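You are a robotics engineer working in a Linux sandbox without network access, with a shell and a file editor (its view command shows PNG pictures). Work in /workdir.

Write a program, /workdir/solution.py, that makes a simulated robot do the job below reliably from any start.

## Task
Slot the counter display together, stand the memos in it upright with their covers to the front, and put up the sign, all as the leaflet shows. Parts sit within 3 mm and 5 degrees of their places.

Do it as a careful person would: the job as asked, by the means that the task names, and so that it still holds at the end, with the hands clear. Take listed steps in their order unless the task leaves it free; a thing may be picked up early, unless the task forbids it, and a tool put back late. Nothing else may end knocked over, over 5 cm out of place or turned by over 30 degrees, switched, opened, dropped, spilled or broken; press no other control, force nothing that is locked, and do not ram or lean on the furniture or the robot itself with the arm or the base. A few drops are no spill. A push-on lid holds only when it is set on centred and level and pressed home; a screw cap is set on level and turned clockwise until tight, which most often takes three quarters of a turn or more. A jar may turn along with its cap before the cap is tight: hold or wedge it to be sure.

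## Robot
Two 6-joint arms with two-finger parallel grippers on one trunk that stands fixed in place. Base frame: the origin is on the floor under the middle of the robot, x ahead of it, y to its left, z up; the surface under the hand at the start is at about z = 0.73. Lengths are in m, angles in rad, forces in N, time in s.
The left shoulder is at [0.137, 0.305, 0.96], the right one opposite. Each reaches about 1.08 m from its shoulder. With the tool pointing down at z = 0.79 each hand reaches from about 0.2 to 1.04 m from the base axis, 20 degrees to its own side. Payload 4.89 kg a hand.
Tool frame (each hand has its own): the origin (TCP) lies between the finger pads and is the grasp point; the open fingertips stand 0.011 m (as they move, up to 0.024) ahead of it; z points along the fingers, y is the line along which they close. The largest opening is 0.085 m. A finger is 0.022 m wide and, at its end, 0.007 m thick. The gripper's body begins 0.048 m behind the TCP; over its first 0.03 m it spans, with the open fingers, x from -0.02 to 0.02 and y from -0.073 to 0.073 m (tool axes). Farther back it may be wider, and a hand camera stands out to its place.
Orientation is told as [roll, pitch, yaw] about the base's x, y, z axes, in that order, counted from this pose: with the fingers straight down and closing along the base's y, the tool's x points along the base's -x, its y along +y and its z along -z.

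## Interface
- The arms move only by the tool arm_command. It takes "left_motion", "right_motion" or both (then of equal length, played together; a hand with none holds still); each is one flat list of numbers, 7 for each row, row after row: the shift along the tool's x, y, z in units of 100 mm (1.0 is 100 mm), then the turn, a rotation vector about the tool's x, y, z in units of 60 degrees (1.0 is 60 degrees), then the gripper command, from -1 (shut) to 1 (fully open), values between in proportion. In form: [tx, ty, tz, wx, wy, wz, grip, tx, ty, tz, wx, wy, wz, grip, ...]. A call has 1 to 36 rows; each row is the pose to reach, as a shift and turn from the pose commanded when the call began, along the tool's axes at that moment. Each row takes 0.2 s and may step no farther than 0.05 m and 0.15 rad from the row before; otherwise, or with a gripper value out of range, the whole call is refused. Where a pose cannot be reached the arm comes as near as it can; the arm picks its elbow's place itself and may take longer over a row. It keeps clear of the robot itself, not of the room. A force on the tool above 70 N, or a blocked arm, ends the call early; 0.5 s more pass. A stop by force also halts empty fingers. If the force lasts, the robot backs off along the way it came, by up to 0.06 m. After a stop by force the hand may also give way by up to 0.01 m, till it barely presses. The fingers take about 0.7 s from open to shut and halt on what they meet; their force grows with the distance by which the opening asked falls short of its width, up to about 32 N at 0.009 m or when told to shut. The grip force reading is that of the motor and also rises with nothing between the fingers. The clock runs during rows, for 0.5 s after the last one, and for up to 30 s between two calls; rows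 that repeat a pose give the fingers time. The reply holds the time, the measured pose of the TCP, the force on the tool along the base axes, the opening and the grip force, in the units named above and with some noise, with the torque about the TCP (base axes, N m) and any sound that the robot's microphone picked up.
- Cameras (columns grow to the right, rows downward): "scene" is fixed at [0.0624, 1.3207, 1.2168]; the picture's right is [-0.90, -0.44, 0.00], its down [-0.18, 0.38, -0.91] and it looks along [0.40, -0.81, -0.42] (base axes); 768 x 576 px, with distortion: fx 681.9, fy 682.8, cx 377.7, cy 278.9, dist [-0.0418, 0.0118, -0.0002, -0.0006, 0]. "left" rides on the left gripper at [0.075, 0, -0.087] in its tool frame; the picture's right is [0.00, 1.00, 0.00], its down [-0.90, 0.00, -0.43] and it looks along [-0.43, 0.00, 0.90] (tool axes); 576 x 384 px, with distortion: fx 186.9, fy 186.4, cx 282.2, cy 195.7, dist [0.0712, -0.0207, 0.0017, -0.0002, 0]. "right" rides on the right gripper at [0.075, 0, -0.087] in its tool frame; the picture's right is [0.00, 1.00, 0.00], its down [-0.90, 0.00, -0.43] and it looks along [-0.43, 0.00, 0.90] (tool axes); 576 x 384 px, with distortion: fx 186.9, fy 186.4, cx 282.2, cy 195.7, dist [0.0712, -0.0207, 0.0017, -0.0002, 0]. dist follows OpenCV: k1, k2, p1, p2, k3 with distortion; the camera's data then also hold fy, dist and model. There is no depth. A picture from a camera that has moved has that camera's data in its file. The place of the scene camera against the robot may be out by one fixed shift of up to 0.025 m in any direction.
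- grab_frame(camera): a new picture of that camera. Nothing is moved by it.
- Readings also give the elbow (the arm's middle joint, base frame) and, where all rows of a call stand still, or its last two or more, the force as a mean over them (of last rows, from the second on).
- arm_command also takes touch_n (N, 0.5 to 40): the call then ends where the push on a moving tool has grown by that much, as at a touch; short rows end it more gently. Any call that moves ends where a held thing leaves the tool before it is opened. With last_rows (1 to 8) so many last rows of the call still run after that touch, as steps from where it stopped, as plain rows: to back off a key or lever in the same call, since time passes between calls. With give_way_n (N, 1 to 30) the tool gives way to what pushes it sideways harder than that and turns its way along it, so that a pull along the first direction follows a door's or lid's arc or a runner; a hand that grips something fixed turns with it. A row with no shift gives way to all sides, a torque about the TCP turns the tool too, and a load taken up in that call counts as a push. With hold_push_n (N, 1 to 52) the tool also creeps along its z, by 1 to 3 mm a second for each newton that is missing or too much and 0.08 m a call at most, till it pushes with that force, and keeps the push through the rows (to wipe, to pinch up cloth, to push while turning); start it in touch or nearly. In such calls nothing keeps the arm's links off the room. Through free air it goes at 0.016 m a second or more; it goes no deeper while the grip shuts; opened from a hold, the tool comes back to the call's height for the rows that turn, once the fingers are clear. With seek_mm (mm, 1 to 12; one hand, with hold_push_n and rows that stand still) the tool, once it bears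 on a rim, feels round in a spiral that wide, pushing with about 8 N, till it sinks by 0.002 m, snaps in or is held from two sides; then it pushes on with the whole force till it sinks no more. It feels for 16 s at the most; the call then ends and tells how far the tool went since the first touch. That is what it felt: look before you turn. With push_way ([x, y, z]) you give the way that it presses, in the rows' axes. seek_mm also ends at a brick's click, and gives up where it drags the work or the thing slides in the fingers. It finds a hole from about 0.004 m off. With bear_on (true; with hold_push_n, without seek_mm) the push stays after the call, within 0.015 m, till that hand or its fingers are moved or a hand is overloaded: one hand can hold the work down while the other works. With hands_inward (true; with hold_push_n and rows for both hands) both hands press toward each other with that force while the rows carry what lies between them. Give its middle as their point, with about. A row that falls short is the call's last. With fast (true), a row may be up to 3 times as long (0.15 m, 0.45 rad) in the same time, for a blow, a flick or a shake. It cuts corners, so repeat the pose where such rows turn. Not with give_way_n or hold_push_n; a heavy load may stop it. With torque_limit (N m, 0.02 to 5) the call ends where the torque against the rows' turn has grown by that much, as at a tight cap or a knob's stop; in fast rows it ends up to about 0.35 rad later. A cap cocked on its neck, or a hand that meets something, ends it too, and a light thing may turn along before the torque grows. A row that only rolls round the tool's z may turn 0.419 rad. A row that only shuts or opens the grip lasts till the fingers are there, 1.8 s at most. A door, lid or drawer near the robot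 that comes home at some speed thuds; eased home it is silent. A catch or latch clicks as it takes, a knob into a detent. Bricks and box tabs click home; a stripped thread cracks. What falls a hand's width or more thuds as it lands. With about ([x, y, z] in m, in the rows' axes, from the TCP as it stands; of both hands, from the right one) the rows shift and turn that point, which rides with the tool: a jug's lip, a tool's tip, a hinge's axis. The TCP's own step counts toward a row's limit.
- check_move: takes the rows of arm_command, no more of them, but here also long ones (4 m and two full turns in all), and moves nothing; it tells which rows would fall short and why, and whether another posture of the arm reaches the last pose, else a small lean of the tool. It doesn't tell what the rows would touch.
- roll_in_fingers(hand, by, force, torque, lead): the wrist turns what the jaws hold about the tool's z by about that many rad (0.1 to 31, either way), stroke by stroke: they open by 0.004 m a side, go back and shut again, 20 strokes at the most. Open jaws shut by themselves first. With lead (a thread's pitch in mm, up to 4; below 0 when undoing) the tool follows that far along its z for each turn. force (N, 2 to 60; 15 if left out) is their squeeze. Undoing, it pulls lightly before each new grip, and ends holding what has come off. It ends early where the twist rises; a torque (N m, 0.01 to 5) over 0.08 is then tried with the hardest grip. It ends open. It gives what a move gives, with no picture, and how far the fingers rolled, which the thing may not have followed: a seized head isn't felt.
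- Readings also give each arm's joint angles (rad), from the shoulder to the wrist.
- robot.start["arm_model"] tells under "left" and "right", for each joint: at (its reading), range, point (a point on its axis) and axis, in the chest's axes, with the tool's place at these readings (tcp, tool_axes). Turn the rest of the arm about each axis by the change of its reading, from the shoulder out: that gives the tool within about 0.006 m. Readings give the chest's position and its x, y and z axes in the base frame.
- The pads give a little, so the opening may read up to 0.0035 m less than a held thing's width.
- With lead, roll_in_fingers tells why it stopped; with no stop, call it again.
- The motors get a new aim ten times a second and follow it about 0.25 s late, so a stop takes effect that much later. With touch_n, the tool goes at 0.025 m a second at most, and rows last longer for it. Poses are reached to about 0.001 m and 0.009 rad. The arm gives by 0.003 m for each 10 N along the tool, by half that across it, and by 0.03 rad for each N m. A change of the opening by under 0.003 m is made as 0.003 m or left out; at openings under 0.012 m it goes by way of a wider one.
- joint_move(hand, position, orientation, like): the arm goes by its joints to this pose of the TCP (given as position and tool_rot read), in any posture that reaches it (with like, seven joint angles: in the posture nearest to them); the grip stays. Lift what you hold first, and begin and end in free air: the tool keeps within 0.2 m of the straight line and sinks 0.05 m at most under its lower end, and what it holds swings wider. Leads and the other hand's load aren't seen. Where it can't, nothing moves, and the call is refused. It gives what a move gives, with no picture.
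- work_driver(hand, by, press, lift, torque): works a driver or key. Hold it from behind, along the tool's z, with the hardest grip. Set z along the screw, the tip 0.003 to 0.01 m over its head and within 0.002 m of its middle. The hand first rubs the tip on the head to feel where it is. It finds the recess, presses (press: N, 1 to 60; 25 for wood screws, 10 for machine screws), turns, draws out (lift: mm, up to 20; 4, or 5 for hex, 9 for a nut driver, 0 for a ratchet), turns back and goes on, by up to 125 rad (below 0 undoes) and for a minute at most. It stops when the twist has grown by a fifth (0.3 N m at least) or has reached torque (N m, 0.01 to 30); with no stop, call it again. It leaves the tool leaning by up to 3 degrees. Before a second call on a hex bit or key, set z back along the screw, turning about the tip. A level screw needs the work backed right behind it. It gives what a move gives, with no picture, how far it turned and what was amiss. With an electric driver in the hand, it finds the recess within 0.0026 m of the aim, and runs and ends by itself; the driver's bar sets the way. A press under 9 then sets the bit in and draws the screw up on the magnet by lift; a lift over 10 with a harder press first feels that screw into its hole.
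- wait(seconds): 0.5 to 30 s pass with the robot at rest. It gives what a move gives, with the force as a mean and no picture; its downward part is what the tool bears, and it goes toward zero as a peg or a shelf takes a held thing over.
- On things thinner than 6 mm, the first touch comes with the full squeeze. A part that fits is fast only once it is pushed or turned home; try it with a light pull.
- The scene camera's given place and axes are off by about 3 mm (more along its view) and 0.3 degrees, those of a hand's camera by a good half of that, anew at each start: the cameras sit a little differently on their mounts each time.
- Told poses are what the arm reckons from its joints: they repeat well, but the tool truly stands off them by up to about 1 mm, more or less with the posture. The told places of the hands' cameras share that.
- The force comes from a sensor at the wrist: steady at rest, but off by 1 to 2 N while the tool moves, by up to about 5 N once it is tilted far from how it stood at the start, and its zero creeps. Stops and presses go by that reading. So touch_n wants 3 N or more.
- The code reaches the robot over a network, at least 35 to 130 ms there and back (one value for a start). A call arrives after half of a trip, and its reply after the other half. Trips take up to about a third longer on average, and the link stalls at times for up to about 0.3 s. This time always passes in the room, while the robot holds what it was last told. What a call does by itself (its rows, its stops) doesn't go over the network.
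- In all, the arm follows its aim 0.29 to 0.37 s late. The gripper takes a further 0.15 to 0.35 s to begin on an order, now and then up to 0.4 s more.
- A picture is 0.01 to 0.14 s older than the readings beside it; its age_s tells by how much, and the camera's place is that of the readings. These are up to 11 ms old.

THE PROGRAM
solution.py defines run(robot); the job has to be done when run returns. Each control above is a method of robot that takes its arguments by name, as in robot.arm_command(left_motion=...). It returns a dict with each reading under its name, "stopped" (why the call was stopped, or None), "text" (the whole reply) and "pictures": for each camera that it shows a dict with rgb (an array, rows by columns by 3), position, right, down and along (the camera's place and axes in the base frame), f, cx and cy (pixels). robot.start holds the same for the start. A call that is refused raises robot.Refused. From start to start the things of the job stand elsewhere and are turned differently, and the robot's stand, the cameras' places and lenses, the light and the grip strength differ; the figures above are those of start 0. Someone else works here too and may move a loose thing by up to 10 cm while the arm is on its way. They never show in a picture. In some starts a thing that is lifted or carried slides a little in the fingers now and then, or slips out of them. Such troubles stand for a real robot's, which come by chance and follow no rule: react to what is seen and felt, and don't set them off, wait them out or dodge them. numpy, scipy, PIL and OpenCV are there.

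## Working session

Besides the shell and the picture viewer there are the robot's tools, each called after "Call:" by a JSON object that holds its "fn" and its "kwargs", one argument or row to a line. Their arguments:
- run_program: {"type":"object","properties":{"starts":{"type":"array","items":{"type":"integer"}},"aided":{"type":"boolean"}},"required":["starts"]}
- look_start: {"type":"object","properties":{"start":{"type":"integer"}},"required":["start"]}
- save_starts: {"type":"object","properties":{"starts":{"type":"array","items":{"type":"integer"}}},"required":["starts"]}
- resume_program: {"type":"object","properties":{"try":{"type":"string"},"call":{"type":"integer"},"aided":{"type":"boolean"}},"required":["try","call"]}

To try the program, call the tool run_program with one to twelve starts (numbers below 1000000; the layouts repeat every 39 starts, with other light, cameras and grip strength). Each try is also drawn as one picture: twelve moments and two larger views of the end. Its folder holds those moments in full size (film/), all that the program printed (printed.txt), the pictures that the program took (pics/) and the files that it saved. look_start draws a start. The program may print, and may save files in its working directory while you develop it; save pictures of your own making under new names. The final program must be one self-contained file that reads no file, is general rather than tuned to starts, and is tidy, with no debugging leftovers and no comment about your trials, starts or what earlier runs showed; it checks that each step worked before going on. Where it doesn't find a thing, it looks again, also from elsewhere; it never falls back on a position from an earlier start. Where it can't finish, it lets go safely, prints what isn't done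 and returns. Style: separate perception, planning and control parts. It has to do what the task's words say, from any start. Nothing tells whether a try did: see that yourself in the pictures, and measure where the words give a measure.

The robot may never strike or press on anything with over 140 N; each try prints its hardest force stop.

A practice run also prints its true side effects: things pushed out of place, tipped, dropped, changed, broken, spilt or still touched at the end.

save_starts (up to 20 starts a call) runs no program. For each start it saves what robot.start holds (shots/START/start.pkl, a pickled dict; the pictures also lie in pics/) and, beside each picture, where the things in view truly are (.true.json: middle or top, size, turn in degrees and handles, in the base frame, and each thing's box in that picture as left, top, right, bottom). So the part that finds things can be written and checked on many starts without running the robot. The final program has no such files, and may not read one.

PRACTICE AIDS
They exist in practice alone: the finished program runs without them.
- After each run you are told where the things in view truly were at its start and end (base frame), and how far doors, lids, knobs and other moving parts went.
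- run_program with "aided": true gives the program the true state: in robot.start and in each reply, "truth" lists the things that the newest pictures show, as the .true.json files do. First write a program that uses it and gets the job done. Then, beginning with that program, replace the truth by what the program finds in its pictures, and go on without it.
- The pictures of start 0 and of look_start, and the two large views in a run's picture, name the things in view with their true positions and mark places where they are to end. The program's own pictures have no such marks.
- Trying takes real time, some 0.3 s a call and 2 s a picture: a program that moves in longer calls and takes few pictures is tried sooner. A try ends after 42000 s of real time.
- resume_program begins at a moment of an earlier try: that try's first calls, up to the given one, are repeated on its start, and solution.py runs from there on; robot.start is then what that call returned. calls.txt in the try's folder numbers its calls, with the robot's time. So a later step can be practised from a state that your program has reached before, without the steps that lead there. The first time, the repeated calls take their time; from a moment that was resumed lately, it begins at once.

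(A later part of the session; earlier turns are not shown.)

```bash
cd /workdir && sed -n 530,880p solution.py
```

```text
class Mount:
    """The correction to a camera's told pose (local), which lies within its play round a first guess (seat).

    A firm one belongs to the hand that does the work: things are measured against it.
    """

    def __init__(self, play, seat=np.eye(4), firm=False):
        self.local = self.seat = seat
        self.play, self.firm = play, firm


class View:
    """One picture with its camera, and the robot's own parts as they stood when it was taken."""

    def __init__(self, picture, mount, robot_boxes):
        axes = np.array([picture["right"], picture["down"], picture["along"]], float).T
        self.told = pose(picture["position"], Rotation.from_matrix(axes).as_matrix())
        self.focal = np.array([picture["f"], picture.get("fy", picture["f"])], float)
        self.centre = np.array([picture["cx"], picture["cy"]]) - 0.5
        self.dist = np.array(picture.get("dist", np.zeros(5)), float)
        self.mount, self.robot_boxes = mount, robot_boxes
        self.rgb = np.asarray(picture["rgb"], np.uint8)
        self.size = np.array(self.rgb.shape[1::-1])
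        self.corner = 1.05 * norm(self.size / 2 / self.focal)
        mix = np.array([[0.3, 0.5, 0.2], [1.0, -1.0, 0.0], [0.4, 0.4, -0.8]], np.float32)
        self.tones = cv2.transform(np.log(self.rgb.astype(np.float32) + 25), mix)
        self.tones[..., 1:] = cv2.GaussianBlur(self.tones[..., 1:], (0, 0), 0.6)

    @property
    def pose(self):
        return self.told @ self.mount.local

    @cached_property
    def hues(self):
        """Lightness, red over green and yellow over blue, as logarithms, with the bright parts as white."""
        logs = np.log(self.rgb.astype(np.float32) + 8)
        light = logs.mean(2)
        white = (light >= np.percentile(light, 60)) & (self.rgb.max(2) < 250)
        cast = np.median((logs - light[..., None])[white], 0) if white.any() else 0
        mix = np.array([[1 / 3, 1 / 3, 1 / 3], [1, -1, 0], [0.5, 0.5, -1]], np.float32)
        return cv2.transform(logs - np.float32(cast + np.percentile(light, 85)), mix)

    def project(self, points):
        """The pixels of points; far outside the picture for those that are out of view."""
        T = self.pose
        q = (points - T[:3, 3]) @ T[:3, :3]
        depth = np.maximum(q[..., 2], 1e-4)
        x, y = q[..., 0] / depth, q[..., 1] / depth
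        r = x * x + y * y
        k1, k2, p1, p2, k3 = self.dist
        scale = 1 + r * (k1 + r * (k2 + r * k3))
        bent = np.stack([x * scale + 2 * p1 * x * y + p2 * (r + 2 * x * x),
                         y * scale + p1 * (r + 2 * y * y) + 2 * p2 * x * y], -1)
        return np.where(r[..., None] < self.corner ** 2, bent * self.focal + self.centre, -1000.0)

    def inside(self, pixels, margin=3):
        return ((pixels > margin) & (pixels < self.size - 1 - margin)).all(-1)

    def sees(self, points, boxes):
        """Which points are in the picture and hidden neither by the boxes nor by the robot."""
        seen = self.inside(self.project(points))
        for hiding in (self.robot_boxes, boxes):
            seen[seen] = ~hiding.hide(self.pose[:3, 3], points[seen])
        return seen

    @staticmethod
    def sample(image, pixels):
        grid = pixels.astype(np.float32).reshape(len(pixels), -1, 2)
        values = cv2.remap(image, grid[..., 0], grid[..., 1], cv2.INTER_LINEAR, borderMode=cv2.BORDER_REPLICATE)
        return values.reshape(pixels.shape[:-1] + image.shape[2:])


class Trace:
    """The edge samples of one body that one view can see, and what the picture shows across them."""

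    STEP = 0.5
    FAINT = 0.05

    def __init__(self, view, body, hiding):
        self.view, self.body = view, body
        T = body.pose
        edges = body.shape.edges
        points = carry(T, edges[:, 0])
        sight = unit(view.pose[:3, 3] - points)
        turned = edges[:, 1:] @ T[:3, :3].T
        facing = (turned[:, 1:] * sight[:, None]).sum(-1).max(1) > 0.03
        facing &= abs((turned[:, 0] * sight).sum(-1)) < 0.99
        facing[facing] = view.sees(points[facing] + 0.001 * sight[facing], hiding)
        self.edges = edges[facing]

    def look(self, reach):
        """Project the samples, and measure the contrast along each one's normal, so many pixels far."""
        view, T = self.view, self.body.pose
        self.points = carry(T, self.edges[:, 0])
        self.pixels = view.project(self.points)
        slopes = (view.project(self.points[:, None] + 1e-4 * np.eye(3)) - self.pixels[:, None]) / 1e-4
        along = unit(np.einsum("ni,nij->nj", self.edges[:, 1] @ T[:3, :3].T, slopes))
        self.normal = along[:, ::-1] * (1, -1)
        self.gain = np.einsum("nij,nj->ni", slopes, self.normal)
        offsets = np.arange(-reach - 1.5, reach + 1.6, self.STEP)
        across = self.pixels[:, None] + offsets[:, None] * self.normal[:, None]
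        tones = sum(view.sample(view.tones, across + side * along[:, None]) for side in (-0.8, 0, 0.8)) / 3
        tones = tones[:, 2:] + 2 * tones[:, 1:-1] + tones[:, :-2]
        self.contrast = norm(tones[:, 2:] - tones[:, :-2], axis=-1) / 4
        self.offsets = offsets[2:-2]

    def peaks(self):
        """For each sample and each offset, where exactly the contrast peaks and how clearly."""
        c = self.contrast
        top = (c[:, 1:-1] >= c[:, :-2]) & (c[:, 1:-1] > c[:, 2:])
        bend = np.maximum(2 * c[:, 1:-1] - c[:, :-2] - c[:, 2:], 1e-9)
        at = self.offsets[1:-1] + self.STEP * np.clip((c[:, 2:] - c[:, :-2]) / (2 * bend), -0.5, 0.5)
        strength = c[:, 1:-1] ** 2 / (c[:, 1:-1] ** 2 + self.FAINT ** 2)
        return at, strength * top

    def nearest(self, width):
        """For each sample the offset of the likeliest edge in the picture, and the trust in it."""
        at, strength = self.peaks()
        trust = strength * np.exp(-0.5 * (at / width) ** 2)
        pick = np.arange(len(at)), trust.argmax(1)
        return at[pick], trust[pick]

    def rewards(self, width):
        """For each sample and each offset, how near a clear edge it lies."""
        strength = self.peaks()[1].astype(np.float32)
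        table = strength.copy()
        for k in range(1, min(int(2.5 * width / self.STEP) + 1, strength.shape[1])):
            fade = np.float32(np.exp(-0.5 * (k * self.STEP / width) ** 2))
            table[:, k:] = np.maximum(table[:, k:], fade * strength[:, :-k])
            table[:, :-k] = np.maximum(table[:, :-k], fade * strength[:, k:])
        return table

    def leverage(self, frame):
        """Pixels along each normal for a shift along, and a turn about, the axes of a frame."""
        R = frame[:3, :3]
        return np.c_[self.gain @ R, np.cross(self.points - frame[:3, 3], self.gain) @ R]

    def swell(self):
        """Pixels along each normal by which a part may look thicker than it is. The fit allows for that."""
        return 0.3 * MM * (self.gain @ self.body.pose[:3, 1]) * np.sign(self.edges[:, 0, 1])


Match = namedtuple("Match", "share count")


class Fitter:
    """Moves bodies, and corrects cameras, until the bodies' edges lie on those in the pictures."""

    def __init__(self, bodies):
        self.bodies = bodies

    def traces(self, views, bodies):
        shown = list(dict.fromkeys(list(self.bodies) + list(bodies)))
        boxes = {b: b.boxes for b in shown}
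        traces = []
        for body in bodies:
            hiding = Boxes.join(boxes[b].grown(-0.0004 if b is body else 0.0002) for b in shown)
            traces += [Trace(view, body, hiding) for view in views]
        return [t for t in traces if len(t.edges)]

    def match(self, views, bodies):
        """The share of the bodies' visible edges that the pictures bear out, and their number."""
        trust = [np.zeros(0)]
        for trace in self.traces(views, bodies):
            trace.look(2)
            trust.append(trace.nearest(0.8)[1])
        trust = np.concatenate(trust)
        return Match(trust.sum() / max(len(trust), 1), len(trust))

    def search(self, views, bodies, mover, span, pivot=np.eye(4), tries=6000):
        """Shift and turn the mover, within the span, to where the bodies' edges fit best."""
        traces = self.traces(views, bodies)
        if not traces:
            return
        free = np.nonzero(span)[0]
        levers = []
        for trace in traces:
            trace.look(1)
            frame = trace.view.pose if isinstance(mover, Mount) else mover.pose @ pivot
            levers.append(trace.leverage(frame)[:, free] * span[free] * (-1 if isinstance(mover, Mount) else 1))
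        lever = np.concatenate(levers)
        pixels = np.maximum(np.percentile(abs(lever), 85, axis=0), 0.3)
        step = max(0.7, (np.prod(2 * pixels + 1) / tries) ** (1 / len(free)))
        reach = int(min(60, np.percentile(abs(lever).sum(1), 95) + 3))
        tables = []
        for trace in traces:
            trace.look(reach)
            tables.append(trace.rewards(0.75 * step))
        table = np.concatenate(tables)
        table = np.pad(table - table.mean(1, keepdims=True), ((0, 0), (1, 1)))
        grid = np.array(list(itertools.product(*(np.linspace(-1, 1, 2 * int(np.ceil(p / step)) + 1) for p in pixels))))
        rows = np.arange(0, len(table), max(1, len(table) // 1200))
        index = (grid @ lever[rows].T / Trace.STEP + table.shape[1] / 2).astype(np.int32)
        score = table[rows, np.clip(index, 0, table.shape[1] - 1)].sum(1)
        move = np.zeros(6)
        move[free] = grid[np.argmax(score * (1 - 0.03 * (grid ** 2).sum(1)))] * span[free]
        mover.local = mover.local @ pivot @ untwist(move) @ inv(pivot)
        if step > 1.0:
            finer = np.zeros(6)
            finer[free] = span[free] * np.minimum(1, 1.6 * step / pixels)
            self.search(views, bodies, mover, finer, pivot, tries)

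    def refine(self, views, bodies, movers, homes=None, widths=(1.5, 1.0, 0.7, 0.7)):
        """Least squares over the movers (bodies or mounts), each with a spread.

        The spread counts from a mover's entry in homes, or else from where it is now.
        """
        homes = {m: (homes or {}).get(m, m.local) for m in movers}
        slots = {m: slice(6 * k, 6 * k + 6) for k, m in enumerate(movers)}
        prior = np.diag(1 / (np.concatenate(list(movers.values())) ** 2 + 1e-14))
        traces = self.traces(views, bodies)
        for width in widths:
            normal = prior.copy()
            pull = -prior @ np.concatenate([twist(inv(homes[m]) @ m.local) for m in movers])
            for trace in traces:
                trace.look(3)
                offset, trust = trace.nearest(width)
                lever = np.zeros((len(offset), len(pull)))
                for mover in trace.body.lineage():
                    if mover in slots:
                        lever[:, slots[mover]] = trace.leverage(mover.pose)
                if trace.view.mount in slots:
                    lever[:, slots[trace.view.mount]] = -trace.leverage(trace.view.pose)
                weight, swell = trust / 0.6 ** 2, trace.swell()
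                weighted = lever.T * weight
                weighted -= np.outer(weighted @ swell, weight * swell) / (weight @ swell ** 2 + 1)
                normal += weighted @ lever
                pull += weighted @ offset
            step = np.linalg.solve(normal, pull)
            for mover in movers:
                mover.local = mover.local @ untwist(step[slots[mover]])


def colour_shares(hues):
    """How much each pixel looks like each of the kit's colours, up to 1. Dark means darker than what is round it."""
    light, red, yellow = np.moveaxis(hues, -1, 0)
    round_about = cv2.GaussianBlur(hues, (0, 0), 8)[..., 0]
    wood = ramp(yellow, 0.1, 0.2) * ramp(red, 0.02, 0.1) * ramp(red + yellow, 1.0, 0.8)
    teal, purple = ramp(red, -0.1, -0.3), ramp(yellow, -0.1, -0.22) * ramp(red, -0.1, 0.0)
    orange = ramp(red + yellow, 0.65, 0.85) * ramp(yellow, 0.2, 0.35) * ramp(red, 0.2, 0.3)
    return {"wood": wood, "walnut": wood * ramp(light, 0.15, -0.45), "birch": wood * ramp(light, -1.0, -0.6),
            "teal": teal, "purple": purple, "orange": orange, "cover": np.maximum.reduce([teal, purple, orange]),
            "crimson": ramp(red - yellow, 0.35, 0.6) * ramp(red, 0.4, 0.6), "yellow": ramp(yellow - red, 0.35, 0.6),
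            "plain": ramp(np.hypot(red, yellow), 0.25, 0.12), "dark": np.clip((round_about - light) / 0.2, -1, 1)}


class Survey:
    """What several views agree on at each spot of level planes over the table."""

    CELL = 0.004

    def __init__(self, views, low, high, hiding=Boxes()):
        self.views, self.hiding, self.layers = views, hiding, {}
        self.low = np.array(low[:2], float)
        self.size = 2 * np.ceil((np.array(high[:2]) - self.low) / self.CELL / 2).astype(int)

    def layer(self, height):
        """For each look, a map of how strongly the views show it at a height over the table."""
        level = round(height / self.CELL)
        if level not in self.layers:
            spots = self.low + (2 * np.stack(np.indices(self.size // 2), -1) + 0.5) * self.CELL
            points = np.insert(spots, 2, TABLE_Z + level * self.CELL, axis=-1)
            sums, weights = {}, 0.1
            for view in self.views:
                looks, weight = self._looks(view, points)
                sums = {name: sums.get(name, 0) + weight * look for name, look in looks.items()}
                weights = weights + weight
            self.layers[level] = {name: (total / weights).astype(np.float32) for name, total in sums.items()}
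        return self.layers[level]

    def _looks(self, view, points):
        """One view's maps of colours and of edge directions on a plane, and the weight of each spot."""
        def to_cells(image):
            return cv2.resize(image, tuple(self.size[::-1].tolist()), interpolation=cv2.INTER_AREA)

        sight = view.pose[:3, 3] - points
        seen = view.sees(points.reshape(-1, 3), self.hiding).reshape(points.shape[:2])
        sharp = np.minimum(1, view.focal[0] * 0.0025 * sight[..., 2] / (sight ** 2).sum(-1)).clip(0) ** 2
        weight = to_cells(cv2.erode(seen.astype(np.float32), np.ones((3, 3))) * sharp)
        fine = cv2.resize(view.project(points).astype(np.float32), None, fx=4, fy=4)
        hues = view.sample(view.hues, fine)
        dx, dy = (cv2.Sobel(hues, cv2.CV_32F, *order, scale=1 / 8) for order in ((0, 1), (1, 0)))
        xx, yy, xy = (cv2.GaussianBlur((a * b).sum(-1), (0, 0), 1.0) for a, b in ((dx, dx), (dy, dy), (dx, dy)))
        energy = xx + yy + 0.04 ** 2
        looks = {"cos": to_cells((yy - xx) / energy), "sin": to_cells(-2 * xy / energy)}
        return {**colour_shares(to_cells(hues)), **looks}, weight

    def places(self, members, count, yaws):
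        """The likeliest poses, each with its score, of a group of (shape, pose within the group)."""
        marks = [(look, carry(T, points), weight / len(points), heading(T))
                 for shape, T in members for look, points, weight in shape.marks]
        total = sum(max(weight, 0) * len(points) for _, points, weight, _ in marks)
        pad = int(max(norm(points[:, :2], axis=1).max() for _, points, _, _ in marks) / self.CELL) + 2
        found = []
        for yaw in yaws:
            score = np.zeros(self.size, np.float32)
            for look, points, weight, turn in marks:
                layer, twice = self.layer(points[0, 2]), 2 * (yaw + turn)
                image = layer[look] if look != "edge" else cv2.addWeighted(
                    layer["cos"], np.cos(twice), layer["sin"], np.sin(twice), 0)
                image = cv2.copyMakeBorder(image * np.float32(weight / total), *[pad] * 4, cv2.BORDER_CONSTANT)
                for i, j in np.round(carry(standing(0, 0, 0, yaw), points)[:, :2] / self.CELL).astype(int) + pad:
                    score += image[i:i + self.size[0], j:j + self.size[1]]
            peaks = np.argwhere((score == cv2.dilate(score, np.ones((7, 7)))) & (score > 0.6 * score.max()))
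            found += [(score[tuple(at)], *(self.low + at * self.CELL), yaw) for at in peaks]
        best = []
        for score, x, y, yaw in sorted(found, reverse=True):
            if all(np.hypot(x - b[1], y - b[2]) > 0.025 or abs(wrap(yaw - b[3])) > 15 * DEG for b in best):
                best.append((score, x, y, yaw))
            if len(best) == count:
                break
        return [(score, standing(x, y, TABLE_Z, yaw)) for score, x, y, yaw in best]

    def sprawls(self, part, floors):
        """Poses, the likeliest first, in which a part may rest with an edge on one of the floors."""
        shape, pad, tallest, found = part.shape, 40, 0.135, []
        colour, weight, xs, zs = COATS[shape]
        coat = np.array(list(itertools.product(xs, [0], zs))) * MM
        layers = [self.layer(height) for height in np.arange(0, max(floors) + tallest + 2 * self.CELL, self.CELL)]
        cos, sin, tint = (np.array([layer[look] for layer in layers]) for look in ("cos", "sin", part.colour or colour))
        looks = [(cos * np.cos(twice) + sin * np.sin(twice)) / 30 for twice in np.arange(12) * np.pi / 6]
        looks = np.pad(np.int16(1e4 * np.array(looks + [tint * weight / len(coat)])), [(0, 0)] * 2 + [(pad, pad)] * 2)
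        looks = np.lib.stride_tricks.sliding_window_view(looks, self.size, (2, 3))
        for side, tilt, floor in itertools.product((0, 90), range(0, 360, 6), floors):
            T = resting(shape.boxes, pose(turn=tilt * DEG * X) @ pose(turn=side * DEG * Y) @ pose(-shape.middle), floor)
            if shape.boxes.at(T).corners()[:, 2].max() > floor + tallest:
                continue
            ways = shape.edges[:, 1:] @ T[:3, :3].T
            shown = np.nonzero((ways[:, 1:, 2].max(1) > 0.3) & (abs(ways[:, 0, 2]) < 0.7))[0]
            shown = shown[np.linspace(0, len(shown) - 1, 30).astype(int)]
            points, angles = carry(T, np.r_[shape.edges[shown, 0], coat]), np.arctan2(*ways[shown, 0, 1::-1].T)
            for yaw in np.arange(0, 360, 4) * DEG:
                i, j, level = np.round(carry(standing(0, 0, 0, yaw), points) / self.CELL).astype(int).T
                look = np.r_[np.round((angles + yaw) / (15 * DEG)).astype(int) % 12, [12] * len(coat)]
                score = looks[look, level, i + pad, j + pad].sum(0, dtype=np.int16)
                spot = self.low + self.CELL * np.array(np.unravel_index(score.argmax(), score.shape))
                found.append((score.max(), standing(*spot, TABLE_Z, yaw) @ T))
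        return [T for _, T in sorted(found, key=lambda entry: -entry[0])]


class Scene:
    """What is known of the things on the table, and the ways to bring that up to date from pictures."""

    ON_TABLE = spread(3, 3, 0, 0, 0, 1)
    AREA = (0.05, -0.7), (1.35, 1.2)
    STANDS = (RAIL_RACK, LONG_RACK, SHORT_RACK, UPRIGHT_RACK, BASE, LEAFLET)

    def __init__(self):
        self.bodies = []
        self.stands = {}
```

```bash
cd /workdir && sed -n 880,1300p solution.py
```

```text
        self.stands = {}
        self.vacated = []
        self.fitter = Fitter(self.bodies)
        self.least_share = {shape: 0.18 if shape is LEAFLET else 0.3 for shape in self.STANDS}
        self.good_share = dict.fromkeys(self.STANDS, 0.42)

    def group(self, root):
        """A stand, followed by what it carries."""
        return [root] + [b for b in self.bodies if root in b.lineage()[1:]]

    def borne_out(self, views, root):
        """How well the views show a stand with what it carries, leaving out the white rails, which glare hides."""
        return self.fitter.match(views, [b for b in self.group(root) if b.shape is not RAIL])

    def obstacles(self, without=()):
        return Boxes.join(b.boxes for b in self.bodies if b not in without)

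    def unused(self):
        """The parts that are not yet in the display."""
        return [b for b in self.bodies if b not in self.stands.values() and b.parent is not self.stands[BASE]]

    def skyline(self):
        """The height of the tallest thing of the kit that stands on the table."""
        stands = [root for root in self.stands.values() if root.shape is not LEAFLET]
        return max([b.boxes.corners()[:, 2].max() for root in stands for b in self.group(root)], default=TABLE_Z)

    def footprint(self, further=()):
        """The outline round everywhere that a stand has stood, which is sure to be table, and round further points."""
        corners = [np.reshape(further, (-1, 3)), *self.vacated] + [b.boxes.corners() for b in self.stands.values()]
        return cv2.convexHull(np.concatenate(corners)[:, :2].astype(np.float32))

    def forget(self):
        for known in (self.bodies, self.stands, self.vacated):
            known.clear()

    def discover(self, views, enough):
        """Look for the stands that are still missing: the racks, the base and the leaflet."""
        survey = Survey(views, *self.AREA)
        for shape in self.STANDS:
            if shape not in self.stands:
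                root = Body(shape, np.eye(4))
                members = [root] + [Body(part, seat, root, RACK_PLAY[part]) for part, seat in RACK_SEATS.get(shape, [])]
                if self.place(members, survey, np.arange(0, 360, 4) * DEG, enough):
                    self.stands[shape] = root
                    self.bodies += members
        return len(self.stands) == len(self.STANDS)

    def find_again(self, views, root):
        """Look for a stand round the place where it was last seen."""
        middle, yaws = root.pose[:2, 3], heading(root.pose) + np.arange(-60, 61, 3) * DEG
        return self.place(self.group(root), Survey(views, middle - 0.34, middle + 0.34), yaws, 0.6)

    def place(self, members, survey, yaws, enough):
        """Put a stand, with what it carries, where the survey's pictures show it best, if that scores enough."""
        root, others = members[0], self.obstacles(members)
        layout = [(b.shape, inv(root.pose) @ b.pose) for b in members]
        scored = []
        before = root.local
        for colours, root.local in survey.places(layout, 14, yaws):
            if len(scored) < 6 and root.boxes.gap(others) > -0.012:
                views = nearest_views(survey.views, root, 4)
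                self.fitter.search(views, members, root, spread(12, 12, 0, 0, 0, 4), tries=1500)
                self.fitter.refine(views, members, {root: self.ON_TABLE}, widths=(1.5, 1.0))
                scored.append((self.fitter.match(views, members).share + 0.5 * colours, colours, root.local))
        score, _, best = max(scored, key=lambda entry: entry[0], default=(0, 0, before))
        root.local = best if score > enough else before
        return score > enough

    def fit(self, views, bodies, widths=(1.5, 1.0, 0.7, 0.7)):
        """Refine the bodies, and the cameras' mounts with them, each within its play."""
        movers = list(bodies) + [view.mount for view in views]
        plays = {m: self.ON_TABLE if m.play is None else m.play for m in movers}
        self.fitter.refine(views, bodies, plays, {m: m.seat for m in movers if m.play is not None}, widths)

    def fit_all(self, views):
        """Refine everything at once, with the cameras' mounts taken anew."""
        for view in views:
            view.mount.local = view.mount.seat
        self.fit(views, self.bodies, (2.5, 2.0, 1.5))
        self.fit(views, self.bodies)

    def track(self, views, root, span=spread(10, 6, 0, 0, 0, 1.5)):
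        """Bring a stand and what it carries up to date. False if the views do not show it where it was."""
        group = self.group(root)
        before = {mover: mover.local for mover in group + [view.mount for view in views]}
        leading = [view for view in views if view.mount.firm] or views
        self.fitter.search(leading, group, root, span, tries=2500)
        for view in views:
            if view not in leading:
                self.fitter.search([view], group, view.mount, spread(3, 3, 3), tries=500)
        self.fit(views, group, (2.0, 1.5, 1.0, 0.7))
        match = self.borne_out(views, root)
        if match.share < self.good_share[root.shape]:
            for mover, local in before.items():
                mover.local = local
        return match.share >= self.good_share[root.shape]

    def locate(self, views, part, span, pivot=np.eye(4), others=(), floor=-np.inf):
        """Find a part within a span of where it is thought to be, or of one of the other poses given.

        It is moved far only if that fits better, and never under the floor, a height in its carrier's frame.
        Returns the share of its edges that are borne out.
        """
        start, found = part.local, []
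        for (k, part.local), searched in itertools.product(enumerate((start, *others)), (False, True)):
            if searched:
                self.fitter.search(views, [part], part, span, pivot)
            self.fitter.refine(views, [part], {part: part.play})
            sunk = ramp(floor - part.shape.boxes.at(part.local).corners()[:, 2].min(), 0.0015, 0.004)
            found.append((self.fitter.match(views, [part]).share - 0.04 * (searched + (k > 0)) - sunk, part.local))
        share, part.local = max(found, key=lambda entry: entry[0])
        return share

    def fallen_poses(self, views, part, dropped, floors):
        """Where a dropped part may be: tipped over on the spot, or wherever the views suggest and it has room."""
        shape, others, spot = part.shape, self.obstacles([part]), dropped[:2, 3]
        upright, likely = standing(*spot, 0, heading(dropped)), []
        for T in Survey(views, spot - 0.22, spot + 0.22, others.grown(0.002)).sprawls(part, floors)[:6000]:
            boxes = shape.boxes.at(T)
            corners = boxes.corners()
            if len(likely) < 25 and all(norm(corners - other, axis=1).max() > 0.015 for _, other in likely):
                if -0.007 < boxes.gap(others) < (np.inf if corners[:, 2].min() < TABLE_Z + 0.003 else 0.006):
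                    likely.append((T, corners))
        return [resting(shape.boxes, upright @ pose(aside * MM * Y, tilt * DEG * X), TABLE_Z + floors[-1])
                for aside in (-16, 0, 16) for tilt in range(-96, 97, 12)] + [T for T, _ in likely]

    def find_fallen(self, views, part, dropped, floors):
        """Find a part that lies or leans loose near where it was dropped. Returns the share of its edges borne out."""
        shape, others = part.shape, self.obstacles([part])
        pivot = pose(shape.middle)

        def fitted(start, spans):
            part.local = start
            for span in spans:
                self.fitter.search(nearest_views(views, part, 4), [part], part, span, pivot, 800)
            self.fitter.refine(views, [part], {part: spread(3, 3, 3, 3, 3, 3)})
            share, count = self.fitter.match(views, [part])
            sunk = max(-part.boxes.gap(others), TABLE_Z - part.boxes.corners()[:, 2].min())
            return share * ramp(count, 0, 60 * len(views)) - 0.3 * ramp(sunk, 0.005, 0.014), part.local

        def turned(T):
            share, T = fitted(T, spans[1:])
            return share + 0.05 * T[:3, 0] @ dropped[:3, 0] + 0.05 * T[2, 2] + self.printed(views, part), share, T

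        part.parent, spans = None, (spread(0, 10, 0, 7, 0, 7), spread(9, 0, 6, 0, 5, 0), spread(0, 6, 0, 3, 0, 3))
        found = sorted((fitted(T, spans) for T in self.fallen_poses(views, part, dropped, floors)), key=lambda e: -e[0])
        flips = [turned(T @ pivot @ pose(turn=np.pi * axis) @ inv(pivot))
                 for _, T in found[:3] for axis in (0 * X, X, Y, Z)]
        _, share, part.local = max(flips, key=lambda entry: entry[0])
        return share

    def out_of_place(self, views):
        """The stands, with their shares of edges borne out, that the views should show well but do not."""
        matches = {root: self.borne_out(views, root) for root in self.stands.values()}
        return [(root, share) for root, (share, count) in matches.items()
                if count > 100 and share < self.least_share[root.shape]]

    def align_camera(self, views):
        """Find how the scene camera truly stands, from those of its views that the arms hide least."""
        views = sorted(views, key=lambda view: self.fitter.match([view], self.bodies).count)[-2:]
        mount = views[0].mount
        self.fitter.search(views, self.bodies, mount, spread(30, 30, 30))
        self.fitter.refine(views, self.bodies, {mount: mount.play}, widths=(2, 1.5, 1, 0.7, 0.7))

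    def face_hues(self, views, body, xs, side, zs):
        """For each view that faces it, a patch of one face of a part (x by z), not a number where hidden."""
        depth = side * (body.shape.boxes.halves[0, 1] / MM + 0.2)
        points = carry(body.pose, np.array(list(itertools.product(xs, [depth], zs))) * MM)
        for view in views:
            if side * body.pose[:3, 1] @ unit(view.pose[:3, 3] - points.mean(0)) > 0.15:
                hues = view.sample(view.hues, view.project(points))
                hues[~view.sees(points, self.obstacles([body]).grown(0.002))] = np.nan
                yield hues.reshape(len(xs), len(zs), 3)

    def lettering(self, views, body, side):
        """How much lighter the line of a part's title is, on one of its faces, than the ground over and under it."""
        (xs, zs, aside), total, count = TITLES[body.shape], 0.0, 1
        for patch in self.face_hues(views, body, xs, side, zs):
            lines = patch[np.isfinite(patch).all((1, 2)), :, 0]
            light = lines.sum(0)
            total += (light[aside:-aside] - np.maximum(light[:-2 * aside], light[2 * aside:])).max().clip(0)
            count += len(lines)
        return total / count

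    def printed(self, views, body):
        """How well the views show a part's print where it belongs: above zero for, below zero against."""
        total = 0.0
        for side, x0, x1, z0, z1, paleness in PRINTS.get(body.shape, ()):
            patches = self.face_hues(views, body, range(x0, x1), side, [*range(z0, z1), z0 - 5, z1 + 4])
            lines = [norm(line[:, 1:], axis=1) for patch in patches for line in patch if np.isfinite(line).all()]
            pale = np.clip([1 - chroma[:-2].mean() / (chroma[-2:].mean() + 0.01) for chroma in lines], 0, 1)
            total += (paleness * (2 * pale - paleness)).sum() / max(len(lines), x1 - x0)
        return total

    def backwards(self, views, body):
        """How much more a part's back looks like its front than its front does."""
        return self.lettering(views, body, 1) - self.lettering(views, body, -1)

    def read_memos(self, views):
        """Turn each memo so that its cover is the face with the title, and give it its colour.

        Where the two faces look much alike, its neighbours in the rack decide.
        """
        for rack in (self.stands[LONG_RACK], self.stands[SHORT_RACK]):
            memos = self.group(rack)[1:]
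            doubts = [self.backwards(views, memo) for memo in memos]
            for memo, doubt in zip(memos, doubts + np.mean(doubts)):
                memo.seat = memo.local = memo.seat @ standing(0, 0, 0, np.pi * (doubt > 0))
            self.track(nearest_views(views, rack, 4), rack, spread(7, 2, 0, 0, 0, 1))
        memos, angles = [b for b in self.bodies if b.shape is MEMO], []
        for memo in memos:
            patches = [p.reshape(-1, 3) for side in (-1, 1)
                       for p in self.face_hues(views, memo, range(-24, 25, 6), side, range(84, 123, 4))]
            _, red, yellow = np.nanmedian(np.concatenate(patches + [np.zeros((1, 3))]), 0)
            angles.append(wrap(np.arctan2(yellow, red) - 70 * DEG))
        for rank, k in enumerate(np.argsort(angles)):
            memos[k].colour = ("purple", "orange", "teal")[rank * 3 // len(memos)]

    def read_name_rail(self, views):
        """Turn the name rail so that its front is the face with the lettering."""
        rail = next(b for b in self.bodies if b.shape is NAME_RAIL)
        rail.seat = rail.local = rail.seat @ standing(0, 0, 0, np.pi * (self.backwards(views, rail) > 0.1))


def align_hand_camera(view, tool):
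    """Find how a hand's camera truly sits, from the open gripper in its picture and the tool's pose."""
    fitter, gripper, mount = Fitter([]), [Body(gripper_outline(), tool)], view.mount
    fitter.search([view], gripper, mount, spread(6, 6, 7), tries=40000)
    fitter.refine([view], gripper, {mount: mount.play}, {mount: mount.seat})
    if fitter.match([view], gripper).share > 0.45:
        mount.seat, mount.play = mount.local, spread(0.2, 0.4, 0.3, 0.1, 0.08, 0.08)
    mount.local = mount.seat


def nearest_views(views, body, count):
    """The views that show a body largest."""
    points = body.boxes.corners()

    def size(view):
        return view.sees(points, Boxes()).mean() * view.focal[0] / norm(view.pose[:3, 3] - points.mean(0))

    return sorted(views, key=size, reverse=True)[:count]


# ======================================================================================
# Planning
# ======================================================================================

# How a kind of part is handled, in millimetres: the spots (x, top, thickness) where it may be held,
# how far the fingers reach down over it, their opening on the way in and on the way out, how far over
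# its seat it may be let go, and the turns about the vertical with which it looks the same.
Handling = namedtuple("Handling", "spots overlaps approach release early turns")
RAIL_SPOTS = [(x, 40, 4) for x in (0, 11, -11, 22, -22, 66, -66, 77, -77, 88, -88, 99, -99, 110, -110)]
HANDLING = {
    BASE: Handling([(x, 72, 37) for x in (0, 15, -15, 70, -70, 110, -110)], (22,), 60, 60, 0, (0,)),
    UPRIGHT: Handling([(x, 106, 4) for x in (10, 19, 27)], (28, 20), 20, 16, 0, (0,)),
    NAME_RAIL: Handling(RAIL_SPOTS, (16, 12), 20, 14, 12, (0,)),
    RAIL: Handling(RAIL_SPOTS, (16, 12), 20, 14, 12, (0, np.pi)),
    MEMO: Handling([(x, 127, 8) for x in (0, 14, -12, 28, -22)], (25,), 24, 20, 0, (0,)),
    SIGN: Handling([(0, 122, 8), (22, 120, 2), (40, 120, 2)], (20, 14), 24, 20, 10, (0,)),
}

# For a part that lies about, in millimetres: its size, the spots along its length where it may be held across,
# and the axes along which the fingers may then close and point.
Girth = namedtuple("Girth", "size spots axes")
ROUND_Z = (X, Y), (X, -Y), (Y, X), (Y, -X), (Y, Z)
RAIL_GIRTH = Girth((288, 4, 40), [(x, 0, 20) for x in (0, 22, -22, 66, -66, 88, -88, 110, -110, 128, -128)],
                   ((Z, Y), (Z, -Y), (Y, Z)))
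GIRTHS = {
    UPRIGHT: Girth((73, 4, 106), [(0, 0, z) for z in (28, 20, 12, 36)], ROUND_Z),
    NAME_RAIL: RAIL_GIRTH,
    RAIL: RAIL_GIRTH,
    MEMO: Girth((81, 8, 127), [(0, 0, z) for z in (55, 40, 70, 25, 85, 100, 12, 115)], ROUND_Z),
    SIGN: Girth((8, 8, 122), [(0, 0, z) for z in (60, 45, 30, 15, 72)], ROUND_Z),
}

# How a kind of part goes into its seat. Heights are in millimetres over the seat.
#   slack: how exactly it is aimed, along and through its face    push: the force that ends its way down
#   halts: the heights at which it is looked at again             steer: the errors that are put right from there on
#   lifts: how often it is eased up a little when it sticks       engaged: the height under which it may be let go
#   snug: whether it tends to stay high                           play, search: its play in the seat, and how far
#                                                                               round there it is looked for
Fit = namedtuple("Fit", "slack push halts steer lifts engaged snug play search")
UNSTEERED, LENGTHWISE, ALONG_FACE, IN_PLANE = np.array([[0, 0, 0, 0, 0, 0], [1, 0, 0, 0, 0, 0],
                                                        [1, 0, 0, 0, 1, 0], [1, 0, 1, 0, 1, 0]])
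RAIL_FIT = Fit((0.5, 0.6), 9, (28, 14), LENGTHWISE, 0, 37, True,
               spread(0.3, 0.3, 0.5, 0.4, 0.15, 0.05), spread(0, 0, 20, 0, 4, 0))
FITS = {
    UPRIGHT: Fit((0.7, 0.4), 13, (45, 22, 11), ALONG_FACE, 3, 4.5, True,
                 spread(0.4, 0.3, 0.5, 0.5, 0.3, 0.3), spread(6, 0, 12, 0, 7, 0)),
    NAME_RAIL: RAIL_FIT,
    RAIL: RAIL_FIT,
    MEMO: Fit((0.6, 0.9), 4, (28,), ALONG_FACE, 0, 2.5, False,
              spread(1, 2, 0.5, 2, 0.3, 1), spread(0, 4, 12, 5, 5, 0)),
    SIGN: Fit((0.5, 0.5), 7, (14,), UNSTEERED, 0, 14, False,
              spread(0.4, 0.4, 0.7, 1, 1, 3), spread(0, 0, 14, 3, 3, 0)),
}
# Where a part is aimed, along and through its face, each further time that it has not gone into a slot.
NUDGES = ((0, 0), (0, 0), (0, 1), (0, -1), (1, 0), (-1, 0), (0, 0), (0, 2), (0, -2))

Setting = namedtuple("Setting", "seat early")


class Pick(namedtuple("Pick", "hand part grasp")):
    """A hand, a part, and the tool's pose in the part's frame."""

    @property
    def by_edges(self):
        return abs(self.grasp[1, 1]) < 0.7

    @property
    def from_top(self):
        return self.grasp[2, 2] < -0.4 and not self.by_edges

    @property
    def width(self):
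        """The part's width between the fingers."""
        if self.by_edges:
            return GIRTHS[self.part.shape].size[abs(self.grasp[:3, 1]).argmax()] * MM
        return HANDLING[self.part.shape].spots[0][2] * MM

    @property
    def opening(self):
        """The opening of the fingers on their way in."""
        return min(self.width + 0.012, WIDEST) if self.by_edges else HANDLING[self.part.shape].approach * MM

    def fingers(self):
        """The room that the gripper needs, open and shut."""
        return Boxes.join([gripper_boxes(self.opening), gripper_boxes(self.width).grown(-0.0013)])


def pointing(place, yaw=0.0, tilt=0.0):
    """A tool pose with the fingers down, then tilted forward, then turned about the vertical."""
    return standing(*place, yaw) @ pose(turn=(0, -tilt, 0)) @ pose(turn=FINGERS_DOWN)


# The turns in which a part may be held out to the other hand, and those from which a hand's camera may look.
HELD_OUT = [Rotation.from_euler("xyz", angles, degrees=True).as_matrix()
            for angles in itertools.product((0, -45, 45), (0, -25, 25, -50, 50), range(0, 360, 20))]
OUTLOOKS = np.array([[pointing((0, 0, 0), yaw * DEG, tilt * DEG) @ pose(turn=roll * DEG * Z)
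                      for roll in range(0, 360, 30)]
                     for tilt, every in ((0, 360), (15, 30), (30, 20), (45, 15), (60, 15), (72, 15))
                     for yaw in range(0, 360, every)])


def is_loose(part):
    return part.parent is None and part.shape is not BASE


def squared(part):
    """A part's pose as the fingers will have it: they square it up to its seat, except within its own plane."""
    lean = twist(inv(part.seat) @ part.local)
    return part.parent.pose @ part.seat @ untwist(lean * IN_PLANE) if part.parent else part.pose


def raised(T, *heights):
    """A pose, or each of several, at these heights over where it is."""
    return np.array([shifted(T, height * UP) for height in heights])


def backed(T, *distances):
    """A tool pose, or each of several, drawn back along its fingers by these distances."""
    return np.array([T @ pose((0, 0, -distance)) for distance in distances])


@lru_cache(maxsize=None)
def grasps(shape, shallow=False):
    """Ways to hold a part by its faces from above: their costs, and the tool's poses in the part's frame."""
    how, costs, poses = HANDLING[shape], [], []
    overlaps = (how.overlaps[0], 15, 10) if shallow else how.overlaps
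    for (x, z, thickness), overlap, tilt, flip in itertools.product(how.spots, overlaps, range(-52, 53, 4), (0, np.pi)):
        costs.append(abs(tilt) / 10 + abs(x - how.spots[0][0]) / 30 + (overlaps[0] - overlap) / 4)
        top = pointing((x * MM, TOP_STEP_Y * MM * (shape is BASE), z * MM), flip, tilt * DEG)
        poses.append(top @ pose((0, 0, (overlap - finger_tip(thickness * MM)) * MM)))
    return np.array(costs), np.array(poses)


@lru_cache(maxsize=None)
def loose_grasps(shape):
    """Ways to hold a part that lies about: from its top as usual, or from another side."""
    (size, spots, axes), (costs, poses), faces = GIRTHS[shape], map(list, grasps(shape, shallow=True)), []
    for spot, (y, z), sign in itertools.product(np.array(spots), axes, (-1, 1)):
        width, depth = abs(y) @ size, abs(z) @ size
        on_face = spot - ((spot - size[2] / 2 * Z) @ z + depth / 2) * z
        face = pose(on_face * MM, np.c_[sign * np.cross(y, z), sign * y, z])
        if not any(np.allclose(face, other) for other in faces):
            faces.append(face)
            for overlap, tilt in itertools.product((20, 12, 7, 5.5, 4.3, 3.5, 2.8, 2.1), np.arange(-45, 46, 15) * DEG):
                if 0.4 * min(depth, 25) < overlap < depth + 10:
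                    ahead = (overlap - 11 * abs(np.sin(tilt))) / np.cos(tilt) - finger_tip(width * MM)
                    costs.append(3 * abs(tilt) + norm(spot - spots[0]) / 30 + 8 / overlap)
                    poses.append(face @ pose(turn=tilt * Y) @ pose(ahead * MM * Z))
    return np.array(costs), np.array(poses)


class Step:
    """One step of the leaflet: a kind of part and its seat in the base's frame.

    Entry is the height over its seat at which the part first meets the display as it then stands.
    """

    def __init__(self, name, shape, colour, seat, entry, display):
        self.name, self.shape, self.colour = name, shape, colour
        self.seat, self.entry, self.display = seat, entry, display
        self.part, self.home, self.picks, self.nudges = None, seat, [], itertools.cycle(NUDGES)
        self.stuck = self.done = False

    def way_in(self, height):
        """The part's pose at a height over its seat, in the seat's frame.

        An upright leans forward and slides down the back of its slot, so as to clear the low ledge in front.
        """
        if self.shape is not UPRIGHT:
            return pose(height * UP)
        heel = 36.5 * MM * X
        back = np.interp(height / MM, (0, 5, 40, 58), (0, 1, 1, -1)) * MM
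        lean = np.interp(height / MM, (0.5, 6), (0, -1.5)) * DEG
        return pose(heel + back * X + height * UP, lean * Y) @ pose(-heel)

    def release_heights(self, tools, obstacles, spare):
        """How far over these tool poses the part must be let go for the fingers to have room; else infinite.
```

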